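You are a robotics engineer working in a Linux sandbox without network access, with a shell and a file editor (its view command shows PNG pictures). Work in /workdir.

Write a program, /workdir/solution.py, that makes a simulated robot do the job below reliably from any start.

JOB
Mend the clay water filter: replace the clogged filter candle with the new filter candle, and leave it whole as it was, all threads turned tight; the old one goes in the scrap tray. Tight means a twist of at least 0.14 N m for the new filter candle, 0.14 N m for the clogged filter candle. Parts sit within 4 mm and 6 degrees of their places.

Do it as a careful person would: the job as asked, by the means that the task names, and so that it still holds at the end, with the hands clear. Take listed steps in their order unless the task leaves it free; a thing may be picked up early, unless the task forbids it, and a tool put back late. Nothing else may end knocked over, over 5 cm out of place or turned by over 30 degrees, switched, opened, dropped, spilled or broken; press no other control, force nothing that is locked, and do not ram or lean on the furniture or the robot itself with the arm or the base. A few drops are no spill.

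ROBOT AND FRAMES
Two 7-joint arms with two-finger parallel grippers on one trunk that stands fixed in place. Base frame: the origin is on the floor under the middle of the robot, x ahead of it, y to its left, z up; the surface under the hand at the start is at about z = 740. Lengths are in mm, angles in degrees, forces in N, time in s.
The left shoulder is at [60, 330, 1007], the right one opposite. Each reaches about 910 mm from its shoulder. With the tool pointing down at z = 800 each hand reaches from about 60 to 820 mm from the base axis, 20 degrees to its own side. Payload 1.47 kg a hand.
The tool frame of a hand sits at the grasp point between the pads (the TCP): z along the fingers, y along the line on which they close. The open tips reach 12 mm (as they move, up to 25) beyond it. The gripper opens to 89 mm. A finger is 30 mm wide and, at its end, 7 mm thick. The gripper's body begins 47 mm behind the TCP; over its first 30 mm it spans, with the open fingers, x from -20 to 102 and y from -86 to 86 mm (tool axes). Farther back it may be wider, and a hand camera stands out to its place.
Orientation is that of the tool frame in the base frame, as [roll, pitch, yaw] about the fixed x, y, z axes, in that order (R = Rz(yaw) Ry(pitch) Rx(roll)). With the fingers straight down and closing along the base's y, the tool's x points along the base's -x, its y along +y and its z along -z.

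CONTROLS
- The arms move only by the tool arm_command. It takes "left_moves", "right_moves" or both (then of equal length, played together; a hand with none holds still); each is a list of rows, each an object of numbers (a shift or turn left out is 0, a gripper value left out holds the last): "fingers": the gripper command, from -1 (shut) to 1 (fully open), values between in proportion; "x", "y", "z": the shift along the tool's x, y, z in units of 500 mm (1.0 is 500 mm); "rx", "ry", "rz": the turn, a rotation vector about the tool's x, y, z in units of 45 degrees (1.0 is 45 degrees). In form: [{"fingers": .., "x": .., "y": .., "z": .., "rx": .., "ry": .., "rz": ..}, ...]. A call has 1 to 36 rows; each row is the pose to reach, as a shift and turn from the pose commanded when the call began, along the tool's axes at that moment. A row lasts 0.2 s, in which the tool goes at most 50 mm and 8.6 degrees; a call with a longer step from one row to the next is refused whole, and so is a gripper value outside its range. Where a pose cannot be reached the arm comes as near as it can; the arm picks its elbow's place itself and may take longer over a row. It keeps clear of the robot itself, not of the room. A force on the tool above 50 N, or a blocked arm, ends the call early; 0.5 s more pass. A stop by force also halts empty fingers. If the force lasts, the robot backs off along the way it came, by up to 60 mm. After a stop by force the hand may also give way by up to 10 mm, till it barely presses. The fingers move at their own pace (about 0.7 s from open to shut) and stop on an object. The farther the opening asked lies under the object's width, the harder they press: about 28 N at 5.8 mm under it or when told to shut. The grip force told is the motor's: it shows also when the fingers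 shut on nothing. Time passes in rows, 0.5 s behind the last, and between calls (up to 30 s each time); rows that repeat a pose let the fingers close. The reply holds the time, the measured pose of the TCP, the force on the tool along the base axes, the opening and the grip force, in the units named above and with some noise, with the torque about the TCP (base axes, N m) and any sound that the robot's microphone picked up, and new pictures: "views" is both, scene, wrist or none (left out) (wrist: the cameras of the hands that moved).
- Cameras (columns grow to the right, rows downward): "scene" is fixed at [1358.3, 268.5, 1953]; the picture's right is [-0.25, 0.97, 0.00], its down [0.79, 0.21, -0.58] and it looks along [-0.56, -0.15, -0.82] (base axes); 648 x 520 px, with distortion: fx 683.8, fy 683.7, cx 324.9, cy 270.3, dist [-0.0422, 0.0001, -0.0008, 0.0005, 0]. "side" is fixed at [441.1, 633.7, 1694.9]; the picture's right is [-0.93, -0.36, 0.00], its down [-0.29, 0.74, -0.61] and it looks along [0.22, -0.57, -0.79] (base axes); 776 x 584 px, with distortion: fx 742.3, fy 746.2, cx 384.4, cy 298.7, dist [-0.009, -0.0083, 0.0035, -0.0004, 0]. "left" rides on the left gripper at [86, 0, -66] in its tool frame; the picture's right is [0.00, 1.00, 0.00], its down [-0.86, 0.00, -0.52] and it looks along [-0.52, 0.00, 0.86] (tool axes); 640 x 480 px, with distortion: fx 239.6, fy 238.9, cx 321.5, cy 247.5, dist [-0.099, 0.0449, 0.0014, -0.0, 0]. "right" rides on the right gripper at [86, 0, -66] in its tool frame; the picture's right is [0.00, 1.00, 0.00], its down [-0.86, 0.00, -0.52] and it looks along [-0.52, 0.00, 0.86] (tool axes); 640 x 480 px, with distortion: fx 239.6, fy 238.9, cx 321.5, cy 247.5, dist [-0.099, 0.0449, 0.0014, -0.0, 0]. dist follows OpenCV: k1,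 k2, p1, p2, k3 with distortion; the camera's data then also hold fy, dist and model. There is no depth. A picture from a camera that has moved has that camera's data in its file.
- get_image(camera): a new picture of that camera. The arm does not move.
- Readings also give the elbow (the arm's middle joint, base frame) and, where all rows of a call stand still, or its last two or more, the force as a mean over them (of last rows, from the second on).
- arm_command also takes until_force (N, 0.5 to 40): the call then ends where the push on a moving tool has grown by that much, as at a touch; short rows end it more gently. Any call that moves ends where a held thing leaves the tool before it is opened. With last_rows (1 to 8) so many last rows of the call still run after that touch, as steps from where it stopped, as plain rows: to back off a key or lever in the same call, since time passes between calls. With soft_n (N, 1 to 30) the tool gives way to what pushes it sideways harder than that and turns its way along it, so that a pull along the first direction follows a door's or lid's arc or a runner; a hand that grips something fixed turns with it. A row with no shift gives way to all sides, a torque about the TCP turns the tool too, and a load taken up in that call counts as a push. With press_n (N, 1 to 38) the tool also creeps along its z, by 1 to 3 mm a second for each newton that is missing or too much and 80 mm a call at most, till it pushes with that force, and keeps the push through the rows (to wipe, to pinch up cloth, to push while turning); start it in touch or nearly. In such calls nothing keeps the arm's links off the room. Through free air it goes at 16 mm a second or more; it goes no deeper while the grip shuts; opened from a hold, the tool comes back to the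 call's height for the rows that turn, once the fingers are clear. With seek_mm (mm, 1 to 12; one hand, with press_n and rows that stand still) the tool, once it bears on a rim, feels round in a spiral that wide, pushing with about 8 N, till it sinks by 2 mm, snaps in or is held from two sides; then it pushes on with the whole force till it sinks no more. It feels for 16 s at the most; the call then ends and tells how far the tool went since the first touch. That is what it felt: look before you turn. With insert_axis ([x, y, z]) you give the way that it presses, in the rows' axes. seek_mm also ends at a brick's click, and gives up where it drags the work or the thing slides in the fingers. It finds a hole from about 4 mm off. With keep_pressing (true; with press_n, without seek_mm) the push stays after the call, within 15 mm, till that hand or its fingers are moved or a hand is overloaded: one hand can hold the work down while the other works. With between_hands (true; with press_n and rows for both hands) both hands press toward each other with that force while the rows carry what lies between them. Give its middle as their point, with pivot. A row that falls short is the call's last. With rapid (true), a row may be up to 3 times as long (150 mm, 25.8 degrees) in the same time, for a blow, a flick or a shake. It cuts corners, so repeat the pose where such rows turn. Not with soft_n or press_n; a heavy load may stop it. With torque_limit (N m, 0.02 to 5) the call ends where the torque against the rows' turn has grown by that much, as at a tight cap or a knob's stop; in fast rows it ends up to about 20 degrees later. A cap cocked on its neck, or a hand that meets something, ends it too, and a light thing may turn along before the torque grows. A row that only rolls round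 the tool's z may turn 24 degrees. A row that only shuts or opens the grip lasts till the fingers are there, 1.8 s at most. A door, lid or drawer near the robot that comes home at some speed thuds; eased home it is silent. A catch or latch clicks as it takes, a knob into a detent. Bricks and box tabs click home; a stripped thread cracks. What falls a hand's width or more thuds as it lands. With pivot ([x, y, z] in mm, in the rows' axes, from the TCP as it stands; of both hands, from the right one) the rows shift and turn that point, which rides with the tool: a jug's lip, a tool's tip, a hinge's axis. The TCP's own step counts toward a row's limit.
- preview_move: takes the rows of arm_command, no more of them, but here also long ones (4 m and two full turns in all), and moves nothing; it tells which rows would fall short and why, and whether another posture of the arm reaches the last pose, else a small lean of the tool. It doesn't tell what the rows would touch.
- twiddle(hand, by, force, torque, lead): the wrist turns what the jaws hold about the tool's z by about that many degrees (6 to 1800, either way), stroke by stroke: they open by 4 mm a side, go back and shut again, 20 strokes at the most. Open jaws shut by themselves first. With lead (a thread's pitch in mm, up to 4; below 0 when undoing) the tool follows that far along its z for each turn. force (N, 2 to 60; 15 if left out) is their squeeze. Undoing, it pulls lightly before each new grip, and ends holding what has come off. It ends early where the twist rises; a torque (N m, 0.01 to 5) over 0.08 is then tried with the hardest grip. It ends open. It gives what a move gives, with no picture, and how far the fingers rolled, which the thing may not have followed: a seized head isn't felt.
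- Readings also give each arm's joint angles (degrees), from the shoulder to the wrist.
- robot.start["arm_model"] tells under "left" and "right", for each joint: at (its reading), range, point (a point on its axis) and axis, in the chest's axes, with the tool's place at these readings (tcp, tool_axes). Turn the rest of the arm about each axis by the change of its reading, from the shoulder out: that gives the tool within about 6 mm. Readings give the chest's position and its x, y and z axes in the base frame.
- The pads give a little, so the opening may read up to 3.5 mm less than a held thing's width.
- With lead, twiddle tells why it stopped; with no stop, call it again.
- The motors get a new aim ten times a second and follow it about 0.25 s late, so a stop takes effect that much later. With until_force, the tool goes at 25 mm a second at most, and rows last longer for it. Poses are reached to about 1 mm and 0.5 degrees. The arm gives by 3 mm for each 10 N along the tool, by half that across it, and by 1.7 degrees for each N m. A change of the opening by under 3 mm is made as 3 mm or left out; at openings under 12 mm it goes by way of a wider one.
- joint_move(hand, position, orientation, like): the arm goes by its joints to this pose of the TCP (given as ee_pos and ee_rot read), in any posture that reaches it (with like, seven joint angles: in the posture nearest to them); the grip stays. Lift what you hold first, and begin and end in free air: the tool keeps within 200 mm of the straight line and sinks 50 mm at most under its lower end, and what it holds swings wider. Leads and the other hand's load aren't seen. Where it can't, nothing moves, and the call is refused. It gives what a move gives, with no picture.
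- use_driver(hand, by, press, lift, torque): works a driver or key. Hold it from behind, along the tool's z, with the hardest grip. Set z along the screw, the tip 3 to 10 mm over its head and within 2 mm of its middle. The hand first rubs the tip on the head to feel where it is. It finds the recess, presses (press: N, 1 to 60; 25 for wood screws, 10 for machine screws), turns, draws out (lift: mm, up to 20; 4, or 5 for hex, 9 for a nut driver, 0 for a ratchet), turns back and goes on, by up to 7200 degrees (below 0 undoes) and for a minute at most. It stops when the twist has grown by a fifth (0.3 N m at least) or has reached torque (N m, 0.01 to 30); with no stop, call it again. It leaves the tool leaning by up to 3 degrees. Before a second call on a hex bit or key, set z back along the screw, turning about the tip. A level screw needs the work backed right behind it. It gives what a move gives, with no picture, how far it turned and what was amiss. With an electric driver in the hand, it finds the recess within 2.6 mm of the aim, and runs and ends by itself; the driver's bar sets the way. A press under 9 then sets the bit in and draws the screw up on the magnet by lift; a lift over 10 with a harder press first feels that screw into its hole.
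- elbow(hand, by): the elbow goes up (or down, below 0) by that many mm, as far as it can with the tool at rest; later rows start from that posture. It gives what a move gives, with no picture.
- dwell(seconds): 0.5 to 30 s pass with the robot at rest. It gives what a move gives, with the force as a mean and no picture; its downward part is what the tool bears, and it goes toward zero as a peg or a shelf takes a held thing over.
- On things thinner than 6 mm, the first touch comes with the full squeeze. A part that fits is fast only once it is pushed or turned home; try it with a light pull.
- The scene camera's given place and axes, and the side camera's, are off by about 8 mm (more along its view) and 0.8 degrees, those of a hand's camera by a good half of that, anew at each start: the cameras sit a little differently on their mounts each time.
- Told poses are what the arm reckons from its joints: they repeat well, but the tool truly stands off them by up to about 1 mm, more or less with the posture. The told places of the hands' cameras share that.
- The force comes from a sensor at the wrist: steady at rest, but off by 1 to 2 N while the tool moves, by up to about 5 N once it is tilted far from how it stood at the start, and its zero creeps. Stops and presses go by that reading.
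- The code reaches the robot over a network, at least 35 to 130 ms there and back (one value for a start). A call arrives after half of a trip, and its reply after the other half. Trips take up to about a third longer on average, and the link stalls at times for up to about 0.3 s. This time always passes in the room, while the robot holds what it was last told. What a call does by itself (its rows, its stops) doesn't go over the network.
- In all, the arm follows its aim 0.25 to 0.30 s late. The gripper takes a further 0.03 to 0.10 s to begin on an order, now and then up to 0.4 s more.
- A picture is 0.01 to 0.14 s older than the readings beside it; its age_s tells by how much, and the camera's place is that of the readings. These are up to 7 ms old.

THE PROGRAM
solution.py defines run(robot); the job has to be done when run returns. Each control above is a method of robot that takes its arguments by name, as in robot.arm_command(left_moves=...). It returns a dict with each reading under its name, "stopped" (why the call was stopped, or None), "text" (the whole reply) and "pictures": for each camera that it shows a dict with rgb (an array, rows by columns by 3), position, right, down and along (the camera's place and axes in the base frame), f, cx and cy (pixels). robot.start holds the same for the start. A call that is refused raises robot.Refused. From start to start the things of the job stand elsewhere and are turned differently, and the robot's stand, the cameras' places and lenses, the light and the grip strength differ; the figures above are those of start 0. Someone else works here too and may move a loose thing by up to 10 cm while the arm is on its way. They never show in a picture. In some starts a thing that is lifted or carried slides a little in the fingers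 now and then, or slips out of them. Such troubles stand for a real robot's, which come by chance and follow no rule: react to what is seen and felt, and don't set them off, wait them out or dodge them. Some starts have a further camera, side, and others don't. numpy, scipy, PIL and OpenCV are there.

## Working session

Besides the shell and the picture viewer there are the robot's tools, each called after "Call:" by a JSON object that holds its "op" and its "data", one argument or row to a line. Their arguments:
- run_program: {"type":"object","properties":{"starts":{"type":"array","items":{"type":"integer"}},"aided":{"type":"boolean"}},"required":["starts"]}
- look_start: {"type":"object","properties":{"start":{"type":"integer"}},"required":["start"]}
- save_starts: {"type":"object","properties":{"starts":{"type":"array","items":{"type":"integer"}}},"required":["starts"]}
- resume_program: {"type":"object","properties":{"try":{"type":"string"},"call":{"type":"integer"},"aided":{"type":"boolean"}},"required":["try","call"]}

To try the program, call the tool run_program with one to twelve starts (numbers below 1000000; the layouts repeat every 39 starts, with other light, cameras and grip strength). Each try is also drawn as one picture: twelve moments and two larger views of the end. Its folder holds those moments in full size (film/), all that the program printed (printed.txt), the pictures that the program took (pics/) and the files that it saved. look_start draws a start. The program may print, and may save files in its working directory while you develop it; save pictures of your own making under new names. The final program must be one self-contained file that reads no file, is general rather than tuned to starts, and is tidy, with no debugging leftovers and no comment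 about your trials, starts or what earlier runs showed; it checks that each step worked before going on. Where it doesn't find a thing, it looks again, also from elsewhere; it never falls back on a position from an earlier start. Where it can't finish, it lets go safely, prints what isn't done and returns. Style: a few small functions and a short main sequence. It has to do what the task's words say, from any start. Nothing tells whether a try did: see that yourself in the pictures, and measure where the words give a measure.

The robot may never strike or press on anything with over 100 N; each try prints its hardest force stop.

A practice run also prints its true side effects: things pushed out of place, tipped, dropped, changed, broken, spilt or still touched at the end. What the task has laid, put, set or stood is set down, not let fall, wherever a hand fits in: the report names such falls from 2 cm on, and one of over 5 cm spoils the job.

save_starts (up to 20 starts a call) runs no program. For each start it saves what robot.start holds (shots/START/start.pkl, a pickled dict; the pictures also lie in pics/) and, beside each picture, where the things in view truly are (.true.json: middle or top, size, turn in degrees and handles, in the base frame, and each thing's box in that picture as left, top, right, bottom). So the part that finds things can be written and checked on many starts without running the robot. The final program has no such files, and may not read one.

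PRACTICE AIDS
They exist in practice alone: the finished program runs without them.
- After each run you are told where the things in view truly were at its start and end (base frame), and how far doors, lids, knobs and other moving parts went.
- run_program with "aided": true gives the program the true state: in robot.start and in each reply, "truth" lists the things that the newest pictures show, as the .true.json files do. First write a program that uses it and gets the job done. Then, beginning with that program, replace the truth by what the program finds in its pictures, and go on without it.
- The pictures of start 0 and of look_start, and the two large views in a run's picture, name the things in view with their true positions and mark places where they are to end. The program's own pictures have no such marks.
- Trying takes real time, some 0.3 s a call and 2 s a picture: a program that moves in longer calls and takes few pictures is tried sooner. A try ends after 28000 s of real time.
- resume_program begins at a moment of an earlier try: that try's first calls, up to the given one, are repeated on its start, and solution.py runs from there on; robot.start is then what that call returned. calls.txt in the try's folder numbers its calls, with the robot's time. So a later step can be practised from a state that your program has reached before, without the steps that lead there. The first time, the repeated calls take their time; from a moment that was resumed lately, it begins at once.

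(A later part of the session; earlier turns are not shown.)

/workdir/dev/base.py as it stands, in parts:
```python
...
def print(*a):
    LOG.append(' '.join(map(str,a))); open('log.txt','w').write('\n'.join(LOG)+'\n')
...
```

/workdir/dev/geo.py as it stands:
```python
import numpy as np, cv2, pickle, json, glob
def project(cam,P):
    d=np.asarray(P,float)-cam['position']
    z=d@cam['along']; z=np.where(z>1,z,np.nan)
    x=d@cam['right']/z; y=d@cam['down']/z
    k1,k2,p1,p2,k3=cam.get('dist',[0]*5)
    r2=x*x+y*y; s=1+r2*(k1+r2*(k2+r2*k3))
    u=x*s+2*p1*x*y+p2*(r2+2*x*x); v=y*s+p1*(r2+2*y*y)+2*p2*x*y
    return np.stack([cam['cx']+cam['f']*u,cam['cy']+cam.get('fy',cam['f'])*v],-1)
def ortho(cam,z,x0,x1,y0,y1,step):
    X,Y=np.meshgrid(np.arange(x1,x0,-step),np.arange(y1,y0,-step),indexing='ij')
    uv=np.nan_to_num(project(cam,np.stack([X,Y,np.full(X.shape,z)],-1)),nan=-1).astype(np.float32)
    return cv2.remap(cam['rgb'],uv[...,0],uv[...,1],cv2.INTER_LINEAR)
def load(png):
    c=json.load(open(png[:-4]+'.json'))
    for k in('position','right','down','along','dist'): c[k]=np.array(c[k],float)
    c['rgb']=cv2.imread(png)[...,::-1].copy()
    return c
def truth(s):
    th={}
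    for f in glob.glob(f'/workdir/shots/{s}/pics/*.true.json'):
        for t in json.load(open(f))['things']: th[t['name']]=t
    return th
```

View /workdir/start0/pics/000_scene.png

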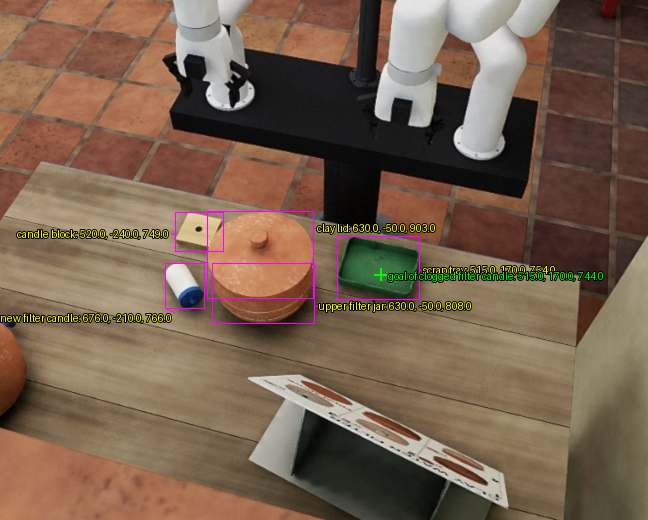

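View /workdir/start0/pics/000_right.png

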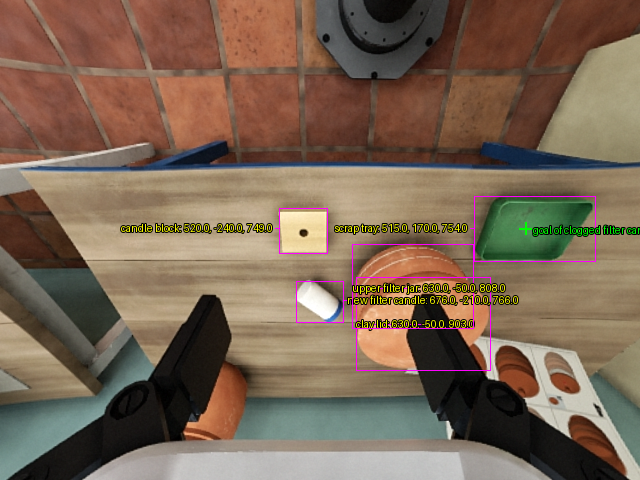

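```bash
cd /workdir/dev; cat list.py; python3 - <<'E'
from geo import *
for s in range(39):
    t=truth(s); j=np.array(t['clay lid']['centre'][:2])
    f=lambda n:(np.round(np.array((t[n].get('centre') or t[n].get('top'))[:2])-j).astype(int).tolist(),t[n].get('yaw')) if n in t else None
    print(s,j,'blk',f('candle block'),'cand',f('new filter candle'),t['new filter candle']['centre'][2],'tray',f('scrap tray'),'leaf',f('leaflet'))
print(truth(0))
E
cat /workdir/runs/004_start0/log.txt | cut -c1-220 | head -90
```

```text
import json,glob,pickle
for s in range(40):
    th={}
    for f in glob.glob(f'shots/{s}/pics/*.true.json'):
        for t in json.load(open(f))['things']: th[t['name']]=t
    g=lambda n:(th[n].get('centre',th[n].get('top'))[:2]+[th[n]['yaw']]) if n in th else None
    print(s,'lid',g('clay lid'),'cand',g('new filter candle'),'blk',g('candle block'),'tray',g('scrap'),[n for n in th if n not in('clay lid','new filter candle','candle block','scrap','scrap tray','upper filter jar')])
0 [630. -50.] blk ([-110, -190], -90.0) cand ([46, -160], -133.0) 766.0 tray ([-115, 220], -90.0) leaf None
1 [580.   0.] blk ([-110, -190], -90.0) cand ([-70, -263], 27.0) 766.0 tray ([-115, 220], -90.0) leaf None
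2 [630. -50.] blk ([-110, -190], -90.0) cand ([-59, -285], 55.0) 766.0 tray ([-115, 220], -90.0) leaf None
3 [630. -50.] blk ([-110, -190], -90.0) cand ([-183, -66], 40.0) 766.0 tray ([-115, 220], -90.0) leaf None
4 [630.   0.] blk ([-100, -212], -116.0) cand ([-122, -319], -111.0) 766.0 tray ([-115, 220], -90.0) leaf None
5 [580.   0.] blk ([-110, -190], -90.0) cand ([-140, -304], -107.0) 766.0 tray ([-115, 220], -90.0) leaf None
6 [630.   0.] blk ([-110, -190], -90.0) cand ([9, -251], 115.0) 766.0 tray ([-115, 220], -90.0) leaf None
7 [580.  50.] blk ([-110, -190], -90.0) cand ([-119, -308], 79.0) 766.0 tray ([-115, 220], -90.0) leaf None
8 [580. -50.] blk ([-110, -190], -90.0) cand ([8, -177], -30.0) 766.0 tray ([-115, 220], -90.0) leaf None
9 [580.  50.] blk None cand ([-79, -321], -53.0) 766.0 tray ([-115, 220], -90.0) leaf None
10 [580.   0.] blk ([25, -222], -84.0) cand ([-81, -241], -93.0) 766.0 tray ([-115, 220], -90.0) leaf None
11 [580.  50.] blk ([-143, -179], -116.0) cand ([-51, -291], -49.0) 766.0 tray ([-115, 220], -90.0) leaf None
12 [580.   0.] blk ([-110, -190], -90.0) cand ([-27, -271], 6.0) 766.0 tray ([-115, 220], -90.0) leaf None
13 [580.   0.] blk ([-32, -212], -88.0) cand ([-69, -282], -86.0) 766.0 tray ([-115, 220], -90.0) leaf None
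14 [630.  50.] blk ([-110, -190], -90.0) cand ([-123, -289], 176.0) 766.0 tray None leaf None
15 [580.   0.] blk ([-110, -190], -90.0) cand ([-183, -129], 45.0) 766.0 tray ([-115, 220], -90.0) leaf None
16 [580.   0.] blk ([-110, -190], -90.0) cand ([-26, -247], 17.0) 766.0 tray ([-115, 220], -90.0) leaf None
17 [580.   0.] blk ([-110, -190], -90.0) cand ([-58, -291], -158.0) 766.0 tray ([-115, 220], -90.0) leaf None
18 [ 580. -100.] blk ([-110, -190], -90.0) cand ([7, -219], 91.0) 766.0 tray ([-115, 220], -90.0) leaf None
19 [580.  50.] blk ([-110, -189], -91.0) cand ([-120, -282], -3.0) 766.0 tray ([-115, 220], -90.0) leaf None
20 [680. -50.] blk None cand ([-2, -178], 172.0) 766.0 tray ([-115, 220], -90.0) leaf None
21 [ 630. -100.] blk ([-110, -190], -90.0) cand ([3, -169], 172.0) 766.0 tray ([-115, 220], -90.0) leaf None
22 [680. -50.] blk ([-78, -166], -80.0) cand ([39, -229], -79.0) 766.0 tray ([-115, 220], -90.0) leaf None
23 [580.   0.] blk ([-110, -190], -90.0) cand ([18, -214], 164.0) 766.0 tray ([-115, 220], -90.0) leaf None
24 [580.   0.] blk ([-110, -190], -90.0) cand ([-11, -164], -177.0) 766.0 tray ([-115, 220], -90.0) leaf None
25 [630. -50.] blk ([-110, -190], -90.0) cand ([3, -189], 67.0) 766.0 tray ([-115, 220], -90.0) leaf None
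26 [580.   0.] blk ([-13, -196], -82.0) cand ([-117, -264], -82.0) 766.0 tray ([-115, 220], -90.0) leaf None
27 [630. -50.] blk ([-110, -190], -90.0) cand ([37, -197], -10.0) 766.0 tray ([-115, 220], -90.0) leaf None
28 [630. 100.] blk ([-110, -190], -90.0) cand ([-81, -255], 4.0) 766.0 tray ([-115, 220], -90.0) leaf None
29 [580.  50.] blk ([-110, -190], -90.0) cand ([-157, -82], -116.0) 766.0 tray ([-115, 220], -90.0) leaf None
30 [580.   0.] blk ([-110, -190], -90.0) cand ([-176, -243], -33.0) 766.0 tray ([-115, 220], -90.0) leaf None
31 [580.   0.] blk ([-110, -190], -90.0) cand ([7, -220], -128.0) 766.0 tray ([-115, 220], -90.0) leaf None
32 [630.  50.] blk ([-110, -190], -90.0) cand ([40, -189], 43.0) 766.0 tray ([-115, 220], -90.0) leaf None
33 [680. -50.] blk ([-110, -190], -90.0) cand ([32, -203], -155.0) 766.0 tray ([-115, 220], -90.0) leaf None
34 [630. -50.] blk ([-67, -226], -99.0) cand ([-172, -199], -92.0) 766.0 tray ([-115, 220], -90.0) leaf None
35 [ 680. -100.] blk None cand ([49, -247], 50.0) 766.0 tray ([-115, 220], -90.0) leaf None
36 [ 680. -100.] blk None cand ([-167, -54], 176.0) 766.0 tray ([-115, 220], -90.0) leaf None
37 [580.  50.] blk ([-29, -188], -108.0) cand ([-77, -186], 10.0) 795.0 tray ([-115, 220], -90.0) leaf None
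38 [630.   0.] blk ([-110, -190], -90.0) cand ([-169, -117], 4.0) 766.0 tray ([-115, 220], -90.0) leaf None
{'clay lid': {'name': 'clay lid', 'centre': [630.0, -50.0, 903.0], 'size': [206.0, 206.0, 70.0], 'yaw': -90.0, 'tilt': 0, 'foot_top_z': [868.0, 938.0], 'box': [103, 268, 244, 365]}, 'new filter candle': {'name': 'new filter candle', 'centre': [676.0, -210.0, 766.0], 'size': [54.0, 54.0, 98.0], 'yaw': -133.0, 'tilt': 91, 'foot_top_z': [738.0, 794.0], 'box': [105, 273, 125, 293]}, 'scrap': {'name': 'scrap', 'top': [515.0, 170.0, 744.0], 'size': [154.0, 114.0], 'yaw': -90.0}, 'scrap tray': {'name': 'scrap tray', 'centre': [515.0, 170.0, 754.0], 'size': [160.0, 120.0, 28.0], 'yaw': -90.0, 'tilt': 0, 'foot_top_z': [740.0, 768.0], 'box': [268, 183, 371, 254]}, 'candle block': {'name': 'candle block', 'centre': [520.0, -240.0, 749.0], 'size': [80.0, 80.0, 18.0], 'yaw': -90.0, 'tilt': 0, 'foot_top_z': [740.0, 758.0], 'box': [49, 199, 126, 244]}, 'upper filter jar': {'name': 'upper filter jar', 'centre': [630.0, -50.0, 808.0], 'size': [208.0, 208.0, 136.0], 'yaw': -90.0, 'tilt': 0, 'foot_top_z': [740.0, 876.0], 'box': [126, 235, 255, 330]}}cat: /workdir/runs/004_start0/log.txt: No such file or directory
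```

```bash
cd /workdir/runs; ls 003_start0 004_start0 005_start0 006_start0; cut -c1-230 003_start0/printed.txt | head -70; echo; cut -c1-230 004_start0/printed.txt | head -100
```

```text
003_start0:
calls.txt
film
film.png
pics
printed.txt
solution.py

004_start0:
calls.txt
film
film.png
pics
printed.txt
solution.py

005_start0:
calls.txt
film
film.png
pics
printed.txt
solution.py

006_start0:
calls.txt
film
film.png
log.txt
pics
printed.txt
solution.py
[{'name': 'clay lid', 'centre': [630.0, -50.0, 903.0], 'size': [206.0, 206.0, 70.0], 'yaw': -90.0, 'tilt': 0, 'foot_top_z': [868.0, 938.0]}, {'name': 'new filter candle', 'centre': [676.0, -210.0, 766.0], 'size': [54.0, 54.0, 98.0
[1.4] r arm_command  p[379.7, -350.7, 1059.9] r[179.9, 0.1, -179.9] F[-0.1, -0.1, -0.1] M[0.02, 0.0, 0.0] gap88.7 gf0.1 q[65, -52, -44, 128, -33, 94, -148] el[6, -534, 1217] stop=None
     ["right joints allow a turn about the tool's z of: [360.0, -70.0]"]
[3.9] l arm_command  p[607.4, -23.5, 1060.7] r[-179.9, 0.2, -179.9] F[0.0, 0.1, 0.4] M[-0.02, 0.01, 0.01] gap88.7 gf0.1 q[37, 55, -25, 18, 22, 108, -151] el[287, 186, 1135] stop=None
     ['left hand out of reach, approached as far as the arm can: row 8 (row 8: the arm is stretched; short by 35.0 mm and 0.0 degrees)', "left joints allow a turn about the tool's z of: [20.0, -330.0]"]
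[5.4] l arm_command  p[628.6, -49.8, 978.1] r[179.9, -0.3, -180.0] F[0.0, 0.5, -0.6] M[-0.06, 0.01, 0.0] gap88.7 gf0.1 q[40, 56, -20, 32, 17, 94, -151] el[280, 171, 1130] stop=None
     ["left joints allow a turn about the tool's z of: [20.0, -330.0]"]
[6.4] l arm_command  p[630.2, -50.1, 944.2] r[-179.7, 0.3, 180.0] F[-0.7, 0.2, 1.4] M[-0.01, -0.09, 0.0] gap88.7 gf0.1 q[42, 51, -20, 47, 16, 84, -152] el[264, 168, 1151] stop=None
     ["left joints allow a turn about the tool's z of: [20.0, -340.0]"]
[7.9] l arm_command grip 0.0 p[630.5, -49.4, 943.2] r[-179.9, 0.3, -179.9] F[-1.0, 0.9, 3.0] M[0.09, 0.06, 0.06] gap35.5 gf27.5 q[42, 52, -20, 46, 16, 84, -152] el[264, 168, 1151] stop=None
     ["left joints allow a turn about the tool's z of: [20.0, -340.0]"]
[9.6] l dwell  p[630.6, -49.5, 943.2] r[-179.8, 0.3, -180.0] F[-1.4, 1.0, 4.2] M[0.13, 0.01, 0.13] gap35.5 gf27.7 q[42, 52, -20, 47, 16, 84, -152] el[264, 168, 1151] stop=None
[11.1] l arm_command  p[629.7, -50.3, 988.1] r[-179.8, 0.2, -180.0] F[-0.1, 0.1, -4.5] M[-0.01, -0.01, 0.0] gap35.5 gf27.9 q[37, 60, -17, 23, 15, 98, -149] el[291, 174, 1112] stop=None
     ['left hand out of reach, approached as far as the arm can: row 4 (row 4: the arm is stretched; short by 10.0 mm and 0.0 degrees)', "left joints allow a turn about the tool's z of: [30.0, -330.0]"]
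[{'name': 'filter sieve', 'centre': [630.0, -50.0, 878.0], 'size': [180.0, 180.0, 35.0], 'yaw': -90.0, 'tilt': 0, 'foot_top_z': [861.0, 896.0]}, {'name': 'clay lid', 'centre': [629.0, -51.0, 948.0], 'size': [206.0, 206.0, 70.0], '
[13.1] l dwell  p[629.6, -50.5, 988.1] r[-179.8, 0.2, -180.0] F[-0.1, 0.1, -4.6] M[-0.03, 0.0, 0.0] gap35.5 gf28.3 q[37, 60, -17, 23, 15, 98, -149] el[290, 174, 1112] stop=None
[18.1] l arm_command  p[529.8, 400.8, 1001.1] r[180.0, 0.1, -180.0] F[0.0, 0.0, -4.4] M[-0.01, -0.01, 0.0] gap35.9 gf28.5 q[-95, 16, 94, 111, -17, 71, -175] el[105, 412, 1289] stop=None
     ["left joints allow a turn about the tool's z of: [30.0, -360.0]"]
[20.6] l arm_command  p[530.7, 399.9, 839.9] r[180.0, 0.2, -180.0] F[-0.1, 0.0, -4.3] M[0.0, -0.02, 0.0] gap35.9 gf27.7 q[-77, 36, 74, 123, -43, 55, -158] el[150, 496, 1237] stop=None
     ["left joints allow a turn about the tool's z of: [30.0, -360.0]"]
[22.4] l arm_command  p[529.7, 399.7, 817.4] r[180.0, 0.2, -180.0] F[0.1, 0.3, -3.3] M[-0.09, 0.01, -0.02] gap35.9 gf28.4 q[-75, 37, 70, 124, -46, 52, -156] el[158, 500, 1230] stop=stopped in row 2 (left hand): the force on the to
     ["left joints allow a turn about the tool's z of: [30.0, -360.0]", "stopped in row 2 (left hand): the force on the tool changed by as much as was asked; the commanded pose now lies on the row's line, as far along as the tool 
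[24.0] l dwell  p[529.9, 399.8, 817.4] r[180.0, 0.2, -180.0] F[-0.1, 0.5, -2.8] M[-0.11, 0.05, -0.03] gap35.9 gf28.0 q[-74, 37, 70, 124, -46, 52, -156] el[158, 500, 1230] stop=None
[25.2] l arm_command grip 89.0 p[530.7, 399.2, 818.0] r[179.9, 0.3, -180.0] F[0.1, 0.2, 0.0] M[-0.02, 0.02, 0.0] gap88.7 gf0.0 q[-74, 37, 70, 124, -46, 52, -156] el[159, 500, 1230] stop=None
     ["left joints allow a turn about the tool's z of: [30.0, -360.0]"]
[27.1] l arm_command  p[530.3, 399.8, 1017.5] r[-180.0, 0.4, 179.9] F[0.0, -0.1, -0.3] M[0.0, 0.01, 0.0] gap88.7 gf0.1 q[-91, 32, 99, 108, -32, 79, -164] el[109, 477, 1261] stop=None
     ["left joints allow a turn about the tool's z of: [30.0, -360.0]"]
[{'name': 'filter sieve', 'centre': [630.0, -50.0, 878.0], 'size': [180.0, 180.0, 35.0], 'yaw': -90.0, 'tilt': 0, 'foot_top_z': [861.0, 896.0]}, {'name': 'clay lid', 'centre': [527.0, 399.0, 775.0], 'size': [206.0, 206.0, 70.0], '
[30.5] l arm_command  p[620.3, -4.4, 1055.2] r[-179.8, -0.2, -179.9] F[-0.2, 0.4, 0.4] M[-0.06, -0.02, 0.0] gap88.7 gf0.0 q[20, 56, 53, 24, -43, 108, -140] el[291, 203, 1145] stop=None
     ['left hand out of reach, approached as far as the arm can: row 11 (row 11: the arm is stretched; short by 8.0 mm and 0.0 degrees)', "left joints allow a turn about the tool's z of: [30.0, -320.0]"]
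[32.6] l arm_command  p[630.3, -49.1, 960.5] r[179.8, 0.0, -179.9] F[-0.3, 0.2, 0.2] M[-0.03, -0.03, 0.0] gap88.7 gf0.0 q[18, 59, 50, 38, -42, 94, -134] el[305, 211, 1128] stop=None
     ["left joints allow a turn about the tool's z of: [40.0, -320.0]"]
[{'name': 'filter sieve', 'centre': [630.0, -50.0, 878.0], 'size': [180.0, 180.0, 35.0], 'yaw': -90.0, 'tilt': 0, 'foot_top_z': [861.0, 896.0]}, {'name': 'clay lid', 'centre': [527.0, 399.0, 775.0], 'size': [206.0, 206.0, 70.0], '

[34.9] l arm_command grip 50.0 p[630.4, -49.0, 960.5] r[179.8, 0.0, -179.9] F[-0.1, 0.2, 0.2] M[-0.02, -0.01, 0.01] gap49.6 gf0.0 q[18, 59, 50, 38, -42, 94, -134] el[305, 211, 1128] stop=None
[36.3] l arm_command  p[629.2, -50.5, 896.2] r[180.0, 0.1, -179.9] F[-0.1, 0.0, 0.3] M[0.01, -0.01, 0.0] gap49.6 gf0.0 q[11, 59, 50, 53, -42, 82, -130] el[315, 238, 1129] stop=None
[37.6] l arm_command grip 0.0 p[629.2, -50.6, 896.3] r[180.0, 0.1, -179.9] F[-0.4, -0.1, 0.4] M[0.13, -0.01, 0.02] gap23.6 gf27.7 q[11, 59, 50, 53, -42, 83, -130] el[315, 238, 1129] stop=None
[39.3] l dwell  p[629.2, -50.5, 896.3] r[180.0, 0.1, -179.9] F[-0.3, 0.2, 0.6] M[0.1, 0.03, 0.01] gap23.6 gf28.0 q[11, 59, 50, 53, -42, 83, -130] el[315, 238, 1129] stop=None
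[41.3] l arm_command  p[629.7, -49.9, 945.4] r[-179.9, 0.1, -179.9] F[-0.2, 0.2, -0.9] M[-0.02, -0.02, -0.01] gap23.9 gf27.9 q[15, 58, 50, 44, -40, 90, -133] el[307, 222, 1133] stop=None
   T filter sieve [630.0, -51.0, 917.0] [180.0, 180.0, 35.0] -90.0 1 [898.0, 937.0] {}
   T clay lid [527.0, 399.0, 775.0] [206.0, 206.0, 70.0] -92.0 0 [740.0, 810.0] {}
   T new filter candle [676.0, -210.0, 766.0] [54.0, 54.0, 98.0] -133.0 91 [738.0, 794.0] {}
   T upper filter jar [630.0, -50.0, 808.0] [208.0, 208.0, 136.0] -90.0 0 [740.0, 876.0] {}
   T candle block [520.0, -240.0, 749.0] [80.0, 80.0, 18.0] -90.0 0 [740.0, 758.0] {}
[44.4] l arm_command  p[688.8, 185.0, 944.9] r[180.0, 0.0, -179.9] F[-0.1, 0.0, -0.9] M[-0.01, -0.01, 0.0] gap23.9 gf27.8 q[-18, 48, 54, 67, -38, 82, -149] el[301, 362, 1178] stop=None
[46.9] l arm_command  p[688.5, 184.3, 790.0] r[180.0, 0.0, -180.0] F[0.2, 0.1, -0.6] M[-0.02, 0.03, 0.0] gap23.9 gf27.9 q[-19, 58, 50, 78, -46, 65, -144] el[325, 380, 1133] stop=None
[48.1] l arm_command  p[689.2, 184.3, 784.4] r[-179.9, 0.1, -180.0] F[-0.1, 0.2, 0.2] M[-0.05, -0.02, -0.02] gap23.6 gf28.2 q[-19, 58, 49, 78, -46, 64, -144] el[326, 380, 1131] stop=stopped in row 1 (left hand): the force on the t
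     ["stopped in row 1 (left hand): the force on the tool changed by as much as was asked; the commanded pose now lies on the row's line, as far along as the tool got"]
[49.7] l dwell  p[689.2, 184.3, 784.4] r[-179.9, 0.1, -180.0] F[-0.3, 0.4, 0.3] M[-0.08, -0.02, -0.01] gap23.6 gf27.4 q[-19, 58, 49, 78, -46, 64, -144] el[326, 380, 1131] stop=None
[50.9] l arm_command grip 89.0 p[688.5, 184.2, 784.7] r[-179.9, 0.1, -180.0] F[-0.2, 0.1, 0.5] M[0.0, -0.03, 0.0] gap88.3 gf0.1 q[-19, 58, 49, 78, -46, 64, -144] el[326, 380, 1131] stop=None
[52.9] l arm_command  p[688.9, 184.5, 984.4] r[-179.9, 0.1, -179.9] F[-0.2, -0.2, 0.0] M[0.03, -0.02, 0.0] gap88.3 gf0.2 q[-15, 47, 53, 60, -36, 88, -151] el[299, 350, 1183] stop=None
   T filter sieve [690.0, 184.0, 757.0] [180.0, 180.0, 35.0] -94.0 0 [740.0, 775.0] {}
   T clay lid [527.0, 399.0, 775.0] [206.0, 206.0, 70.0] -92.0 0 [740.0, 810.0] {}
   T new filter candle [676.0, -210.0, 766.0] [54.0, 54.0, 98.0] -133.0 91 [738.0, 794.0] {}
   T clogged filter candle [630.0, -50.0, 809.0] [54.0, 54.0, 98.0] -90.0 0 [760.0, 858.0] {}
   T leaflet [940.0, 259.0, 873.0] [420.0, 193.0, 265.0] -103.0 0 [740.0, 1005.0] {}
   T upper filter jar [630.0, -50.0, 808.0] [208.0, 208.0, 136.0] -90.0 0 [740.0, 876.0] {}
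   T candle block [520.0, -240.0, 749.0] [80.0, 80.0, 18.0] -90.0 0 [740.0, 758.0] {}
[54.9] l arm_command  p[599.6, -20.2, 1000.4] r[-180.0, -0.1, 179.9] F[-0.2, -0.7, 0.5] M[0.1, -0.03, 0.0] gap88.3 gf0.1 q[6, 47, 54, 58, -36, 90, -131] el[290, 265, 1184] stop=None
[56.8] l arm_command  p[629.7, -49.7, 940.5] r[-180.0, -0.1, 179.9] F[0.3, 0.2, 0.2] M[-0.04, 0.05, 0.0] gap88.3 gf0.1 q[15, 58, 49, 45, -40, 89, -133] el[308, 223, 1133] stop=None
   T filter sieve [690.0, 184.0, 757.0] [180.0, 180.0, 35.0] -94.0 0 [740.0, 775.0] {}
   T clay lid [527.0, 399.0, 775.0] [206.0, 206.0, 70.0] -92.0 0 [740.0, 810.0] {}
   T new filter candle [676.0, -210.0, 766.0] [54.0, 54.0, 98.0] -133.0 91 [738.0, 794.0] {}
   T clogged filter candle [630.0, -50.0, 809.0] [54.0, 54.0, 98.0] -90.0 0 [760.0, 858.0] {}
   T upper filter jar [630.0, -50.0, 808.0] [208.0, 208.0, 136.0] -90.0 0 [740.0, 876.0] {}
   T candle block [520.0, -240.0, 749.0] [80.0, 80.0, 18.0] -90.0 0 [740.0, 758.0] {}
   T leaflet [940.0, 259.0, 873.0] [420.0, 193.0, 265.0] -103.0 0 [740.0, 1005.0] {}
[58.3] l arm_command  p[630.4, -49.6, 889.5] r[-180.0, -0.1, 179.9] F[0.2, 0.1, 0.2] M[-0.02, 0.03, 0.01] gap88.3 gf0.0 q[12, 59, 48, 53, -40, 82, -131] el[315, 237, 1129] stop=None
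```

```bash
cd /workdir/runs; cut -c1-260 005_start0/log.txt | head -80; python3 - <<'E'
import pickle
d=pickle.load(open('/workdir/shots/0/start.pkl','rb'))
print(d.keys())
print(d['arm_model'])
print({k:(v if k!='rgb' else v.shape) for k,v in d['pictures']['left'].items()})
E
```

```text
dict_keys(['stopped', 'text', 'time_s', 'left_ee_pos', 'left_ee_rot', 'left_wrist_force', 'left_moment', 'left_finger_gap', 'left_gripper_force', 'left_joint angles', 'left_elbow', 'right_ee_pos', 'right_ee_rot', 'right_wrist_force', 'right_moment', 'right_finger_gap', 'right_gripper_force', 'right_joint angles', 'right_elbow', 'chest position', 'chest axes', 'pictures', 'arm_model'])
{'left': {'at': [63.99, -18.73, -34.59, 116.36, -10.72, 79.4, -147.15], 'range': [[-175.0, 175.0], [-116.0, 118.0], [-175.0, 175.0], [-3.0, 181.0], [-175.0, 175.0], [-95.0, 178.0], [-175.0, 175.0]], 'point': [[60.0, 330.0, 0.0], [60.0, 330.0, 0.0], [18.7, 414.6, 277.5], [63.5, 390.8, 291.4], [365.9, 212.8, 303.3], [365.9, 212.8, 303.3], [429.9, 171.6, 206.4]], 'axis': [[0.0, 0.0, -1.0], [0.8987, 0.4385, 0.0], [0.1408, -0.2886, -0.947], [0.5041, 0.8442, -0.1823], [-0.826, 0.5329, 0.1836], [0.5422, 0.8403, 0.0005], [-0.0006, -0.0002, 1.0]], 'slides': [False, False, False, False, False, False, False], 'tcp': [429.9, 171.7, 56.6], 'tool_axes': [[-1.0, -0.0003, -0.0006], [-0.0003, 1.0, 0.0002], [0.0006, 0.0002, -1.0]]}, 'right': {'at': [79.22, -33.64, -45.74, 121.14, -23.62, 84.27, -138.81], 'range': [[-175.0, 175.0], [-116.0, 118.0], [-175.0, 175.0], [-3.0, 181.0], [-175.0, 175.0], [-95.0, 178.0], [-175.0, 175.0]], 'point': [[60.0, -330.0, 0.0], [60.0, -330.0, 0.0], [29.6, -489.5, 243.9], [72.3, -466.5, 264.2], [354.4, -260.6, 300.8], [354.4, -260.6, 300.8], [411.7, -210.7, 203.8]], 'axis': [[0.0, 0.0, 1.0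], [-0.9824, 0.187, 0.0], [-0.1036, -0.5442, 0.8325], [-0.5742, 0.7162, 0.3967], [0.7487, 0.6554, -0.0997], [-0.6588, 0.7523, -0.0021], [0.0015, -0.0015, -1.0]], 'slides': [False, False, False, False, False, False, False], 'tcp': [411.9, -210.9, 54.0], 'tool_axes': [[-1.0, -0.0004, -0.0015], [-0.0004, 1.0, -0.0015], [0.0015, -0.0015, -1.0]]}}
{'position': array([ 344.8,  171.9, 1130.3]), 'right': array([-6.e-04,  1.e+00,  4.e-04]), 'down': array([8.552e-01, 3.000e-04, 5.182e-01]), 'along': array([ 5.182e-01,  6.000e-04, -8.552e-01]), 'f': 239.6, 'cx': 321.5, 'cy': 247.5, 'fy': 238.9, 'dist': array([-0.099 ,  0.0449,  0.0014, -0.    ,  0.    ]), 'model': 'radial', 'age_s': 0.045, 'rgb': (480, 640, 3)}cut: 005_start0/log.txt: No such file or directory
```

```bash
cd /workdir/runs; grep -v "joints allow a turn about the tool's z of: \[[-0-9., ]*\]\"\]$" 003_start0/printed.txt | cut -c1-200 | sed -n 48,200p | grep -v "^   T \(leaflet\|clay\|filter sieve\|candle block\|new\)" | head -50; echo; cut -c1-330 005_start0/printed.txt | head -80
```

```text
[60.3] l arm_command grip 70.0 p[629.6, -49.5, 880.2] r[179.9, 0.0, 179.9] F[-0.2, 0.2, 0.0] M[-0.03, -0.02, 0.0] gap69.9 gf0.0 q[11, 59, 49, 55, -41, 80, -130] el[317, 240, 1128] stop=None
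[61.5] l arm_command  p[630.6, -49.5, 845.5] r[179.9, 0.0, 179.9] F[-0.3, 0.2, 0.2] M[-0.04, -0.04, 0.01] gap69.9 gf0.0 q[10, 62, 50, 58, -44, 77, -129] el[324, 245, 1116] stop=None
[63.0] l arm_command grip 0.0 p[630.7, -49.0, 845.8] r[179.8, 0.0, 179.9] F[-1.0, 2.4, 2.8] M[0.29, 0.06, -0.01] gap50.0 gf27.6 q[10, 62, 50, 58, -44, 77, -129] el[324, 245, 1116] stop=None
   T ([630.0, -50.0, 809.0], -90.0, 0) ([630.0, -50.0, 808.0], -90.0)
[64.7] l dwell  p[630.7, -49.0, 845.8] r[179.8, 0.0, 179.9] F[-1.0, 2.5, 2.9] M[0.27, 0.06, -0.02] gap50.0 gf27.3 q[10, 62, 50, 58, -44, 77, -129] el[324, 245, 1116] stop=None
[67.1] l arm_command turn 3 p[630.6, -49.0, 845.8] r[179.8, 0.1, -177.4] F[-0.6, 2.4, 3.0] M[0.25, 0.1, -0.25] gap50.0 gf27.3 q[10, 62, 49, 58, -43, 77, -126] el[323, 245, 1117] stop=None
   T ([630.0, -50.0, 809.0], -87.0, 0) ([630.0, -50.0, 808.0], -90.0)
[69.6] l arm_command turn 3 p[630.6, -49.0, 845.9] r[179.8, 0.1, -174.5] F[-0.8, 2.2, 2.7] M[0.27, 0.07, -0.24] gap50.0 gf27.6 q[10, 61, 49, 58, -43, 76, -124] el[323, 245, 1118] stop=None
   T ([630.0, -50.0, 809.0], -84.0, 0) ([630.0, -50.0, 808.0], -90.0)
[72.1] l arm_command turn 4 p[630.6, -49.0, 845.9] r[179.9, 0.1, -170.4] F[-0.7, 2.6, 2.9] M[0.23, 0.06, -0.21] gap50.0 gf28.2 q[10, 61, 48, 58, -42, 76, -120] el[322, 244, 1118] stop=None
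   T ([630.0, -50.0, 809.0], -80.0, 0) ([630.0, -50.0, 808.0], -90.0)
[74.6] l arm_command turn 10 p[630.6, -49.0, 846.0] r[179.9, 0.1, -160.0] F[-0.9, 3.0, 2.7] M[0.2, 0.11, -0.11] gap50.0 gf27.7 q[11, 60, 47, 58, -41, 76, -110] el[321, 242, 1120] stop=None
   T ([630.0, -50.0, 809.0], -70.0, 0) ([630.0, -50.0, 808.0], -90.0)
[77.2] l arm_command turn 20 p[630.6, -49.0, 846.2] r[179.9, 0.1, -140.0] F[-2.4, 3.9, 3.2] M[-0.07, -0.01, -0.03] gap50.0 gf28.0 q[12, 59, 44, 58, -38, 75, -91] el[318, 239, 1124] stop=None
   T ([630.0, -50.0, 810.0], -50.0, 0) ([630.0, -50.0, 808.0], -90.0)
[79.6] l arm_command turn 50 p[630.6, -49.1, 846.4] r[180.0, 0.0, -89.8] F[-1.2, 2.9, 3.4] M[0.12, 0.06, -0.03] gap50.0 gf27.8 q[14, 57, 38, 59, -33, 73, -42] el[313, 233, 1130] stop=None
   T ([630.0, -50.0, 810.0], 0.0, 0) ([630.0, -50.0, 808.0], -90.0)
[82.1] l arm_command turn 90 p[630.1, -49.2, 847.4] r[180.0, -0.1, 0.0] F[-3.3, 4.7, 4.4] M[-0.04, 0.02, -0.03] gap50.0 gf27.5 q[22, 53, 22, 60, -19, 70, 42] el[298, 214, 1143] stop=None
   T ([630.0, -50.0, 811.0], 90.0, 0) ([630.0, -50.0, 808.0], -90.0)
[84.7] l arm_command turn 90 p[630.2, -49.7, 848.4] r[179.9, -0.1, 90.1] F[-3.6, 4.6, 5.4] M[0.0, 0.1, -0.02] gap50.0 gf27.8 q[29, 52, 8, 60, -7, 69, 127] el[285, 195, 1147] stop=None
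   T ([630.0, -50.0, 811.0], -180.0, 0) ([630.0, -50.0, 808.0], -90.0)
[86.2] l arm_command grip 62.0 p[630.1, -49.7, 848.3] r[179.9, -0.1, 90.1] F[0.0, 0.2, -0.1] M[-0.04, 0.02, 0.0] gap61.9 gf0.1 q[29, 52, 8, 60, -7, 69, 127] el[285, 196, 1148] stop=None
   T ([630.0, -50.0, 811.0], -180.0, 0) ([630.0, -50.0, 808.0], -90.0)
[89.6] l arm_command  p[630.6, -50.3, 845.4] r[-179.7, 0.3, -169.9] F[-0.6, 0.3, 0.4] M[-0.05, -0.08, 0.0] gap61.9 gf0.1 q[10, 60, 46, 59, -40, 75, -120] el[321, 243, 1122] stop=None
[91.1] l arm_command grip 0.0 p[630.2, -49.0, 845.4] r[-179.9, 0.2, -169.9] F[-2.2, 3.2, 0.9] M[-0.09, -0.01, -0.01] gap49.6 gf27.4 q[10, 60, 46, 59, -40, 75, -120] el[321, 243, 1122] stop=None
[157.9] l twiddle  p[629.2, -49.3, 857.8] r[-179.9, -0.2, 130.5] F[-0.3, 0.3, -1.7] M[-0.05, -0.04, 0.0] gap49.2 gf27.8 q[42, 52, -16, 59, 13, 71, 158] el[263, 164, 1148] stop=it has come off its thread and is still held
     ['fingers rolled: -1020.0', 'strokes: 6', 'stopped: it has come off its thread and is still held']
   T ([629.0, -50.0, 824.0], 121.0, 0) ([630.0, -50.0, 808.0], -90.0)
```

```bash
cd /workdir/runs; cut -c1-300 006_start0/log.txt | tail -32; cat 005_start0/solution.py | sed -n '/^def run/,$p'
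```

```text
[202] l   p[630.4 -46.5 858.6] r[-179.5 -0.7 130.0] F[0.2 0.5 -1.8] M[-0.07 0.03 0.0] g49.2 
[204] l   p[629.0 -46.8 853.2] r[-179.7 -0.8 130.0] F[-2.1 1.7 -1.5] M[-0.27 0.14 0.04] g49.2 stopped in row 5 (left hand): the force on the tool changed by as much as was asked; the c
[221] l  seek p[627.2 -45.4 852.7] r[179.8 -1.3 126.2] F[5.9 -1.6 3.3] M[0.08 -0.07 -0.02] g49.2 
    ['the left tool went since the first touch: [-2.0, 1.3, -0.4]']
time_s: 220.8
left_ee_pos: [627.2, -45.4, 852.7]
left_ee_rot: [179.8, -1.3, 126.2]
left_wrist_force: [5.9, -1.6, 3.3]
left_mean force: [-1.08, 0.43, 5.81]
left_moment: [0.08, -0.07, -0.02]
left_finger_gap: 49.2
left_gripper_force: 27.7
left_joint angles: [42.2, 52.1, -15.6, 59.4, 12.2, 71.0, 154.4]
left_elbow: [263.8, 164.1, 1147.1]
right_ee_pos: [379.6, -349.7, 1060.0]
right_ee_rot: [-179.9, 0.1, 180.0]
right_wrist_force: [0.1, 0.3, -0.1]
right_mean force: [0.07, 0.23, -0.08]
right_moment: [-0.04, 0.02, -0.01]
right_finger_gap: 88.7
right_gripper_force: 0.1
right_joint angles: [65.2, -51.6, -43.8, 127.7, -33.0, 93.9, -148.1]
right_elbow: [6.1, -531.9, 1218.9]
left joints allow a turn about the tool's z of: [350.0, -30.0]
the left tool went since the first touch: [-2.0, 1.3, -0.4]
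chest position: [0.1, 0.3, 1006.9]
chest axes: [[1.0, 0.0, -0.0001], [0.0, 1.0, 0.0], [0.0001, 0.0, 1.0]]
   T ([627.0, -45.0, 818.0], 117.0, 0) ([627.0, -45.0, 808.0], -90.0)
[298] l twiddle  p[626.7 -43.5 845.3] r[-178.9 1.0 -1.4] F[0.0 0.1 -0.3] M[-0.01 0.0 0.0] g73.9 the twist at the wrist rose to the torque asked for
    ['fingers rolled: 1058.0', 'strokes: 8', 'stopped: the twist at the wrist rose to the torque asked for']
   T ([627.0, -43.0, 809.0], 116.0, 0) ([627.0, -43.0, 808.0], -97.0)
{'stopped': None, 'text': 'left hand would fall short: row 2, 3 (row 2: the arm is stretched; short by 270.0 mm and 0.0 degrees; no clear posture reaches the last pose from here)', 'left hand would fall short': 'row 2, 3 (row 2: the arm is stretched; short by 270.0 mm and 0.0 degrees; no clear postu
def run(robot):
    L,Rr,st=setup(robot)
    j=np.array([630,-50.])
    def c():
        L.look(); t=T(st['truth'],'clogged filter candle'); u=T(st['truth'],'upper filter jar'); print('   T',t and (t['centre'],t['yaw'],t['tilt']),u and (u['centre'],u['yaw']))
    L.grip(70)
    L.move([j[0],j[1],845],down(180),hold=2)
    L.grip(0); c()
    L.call('dwell',seconds=1)
    for a in (3,3,4,10,20,50,90,90):
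        L.send([{'rz':-a/45*(i+1)/6} for i in range(6)]+[{'rz':-a/45}]*3,'turn %d'%a); c()
    L.grip(62); c()
    L.send([{'rz':20/45*(i+1)} for i in range(13)])
    L.grip(0)
    L.call('twiddle',hand='left',by=-1440,force=30,lead=-2.5); c()
```

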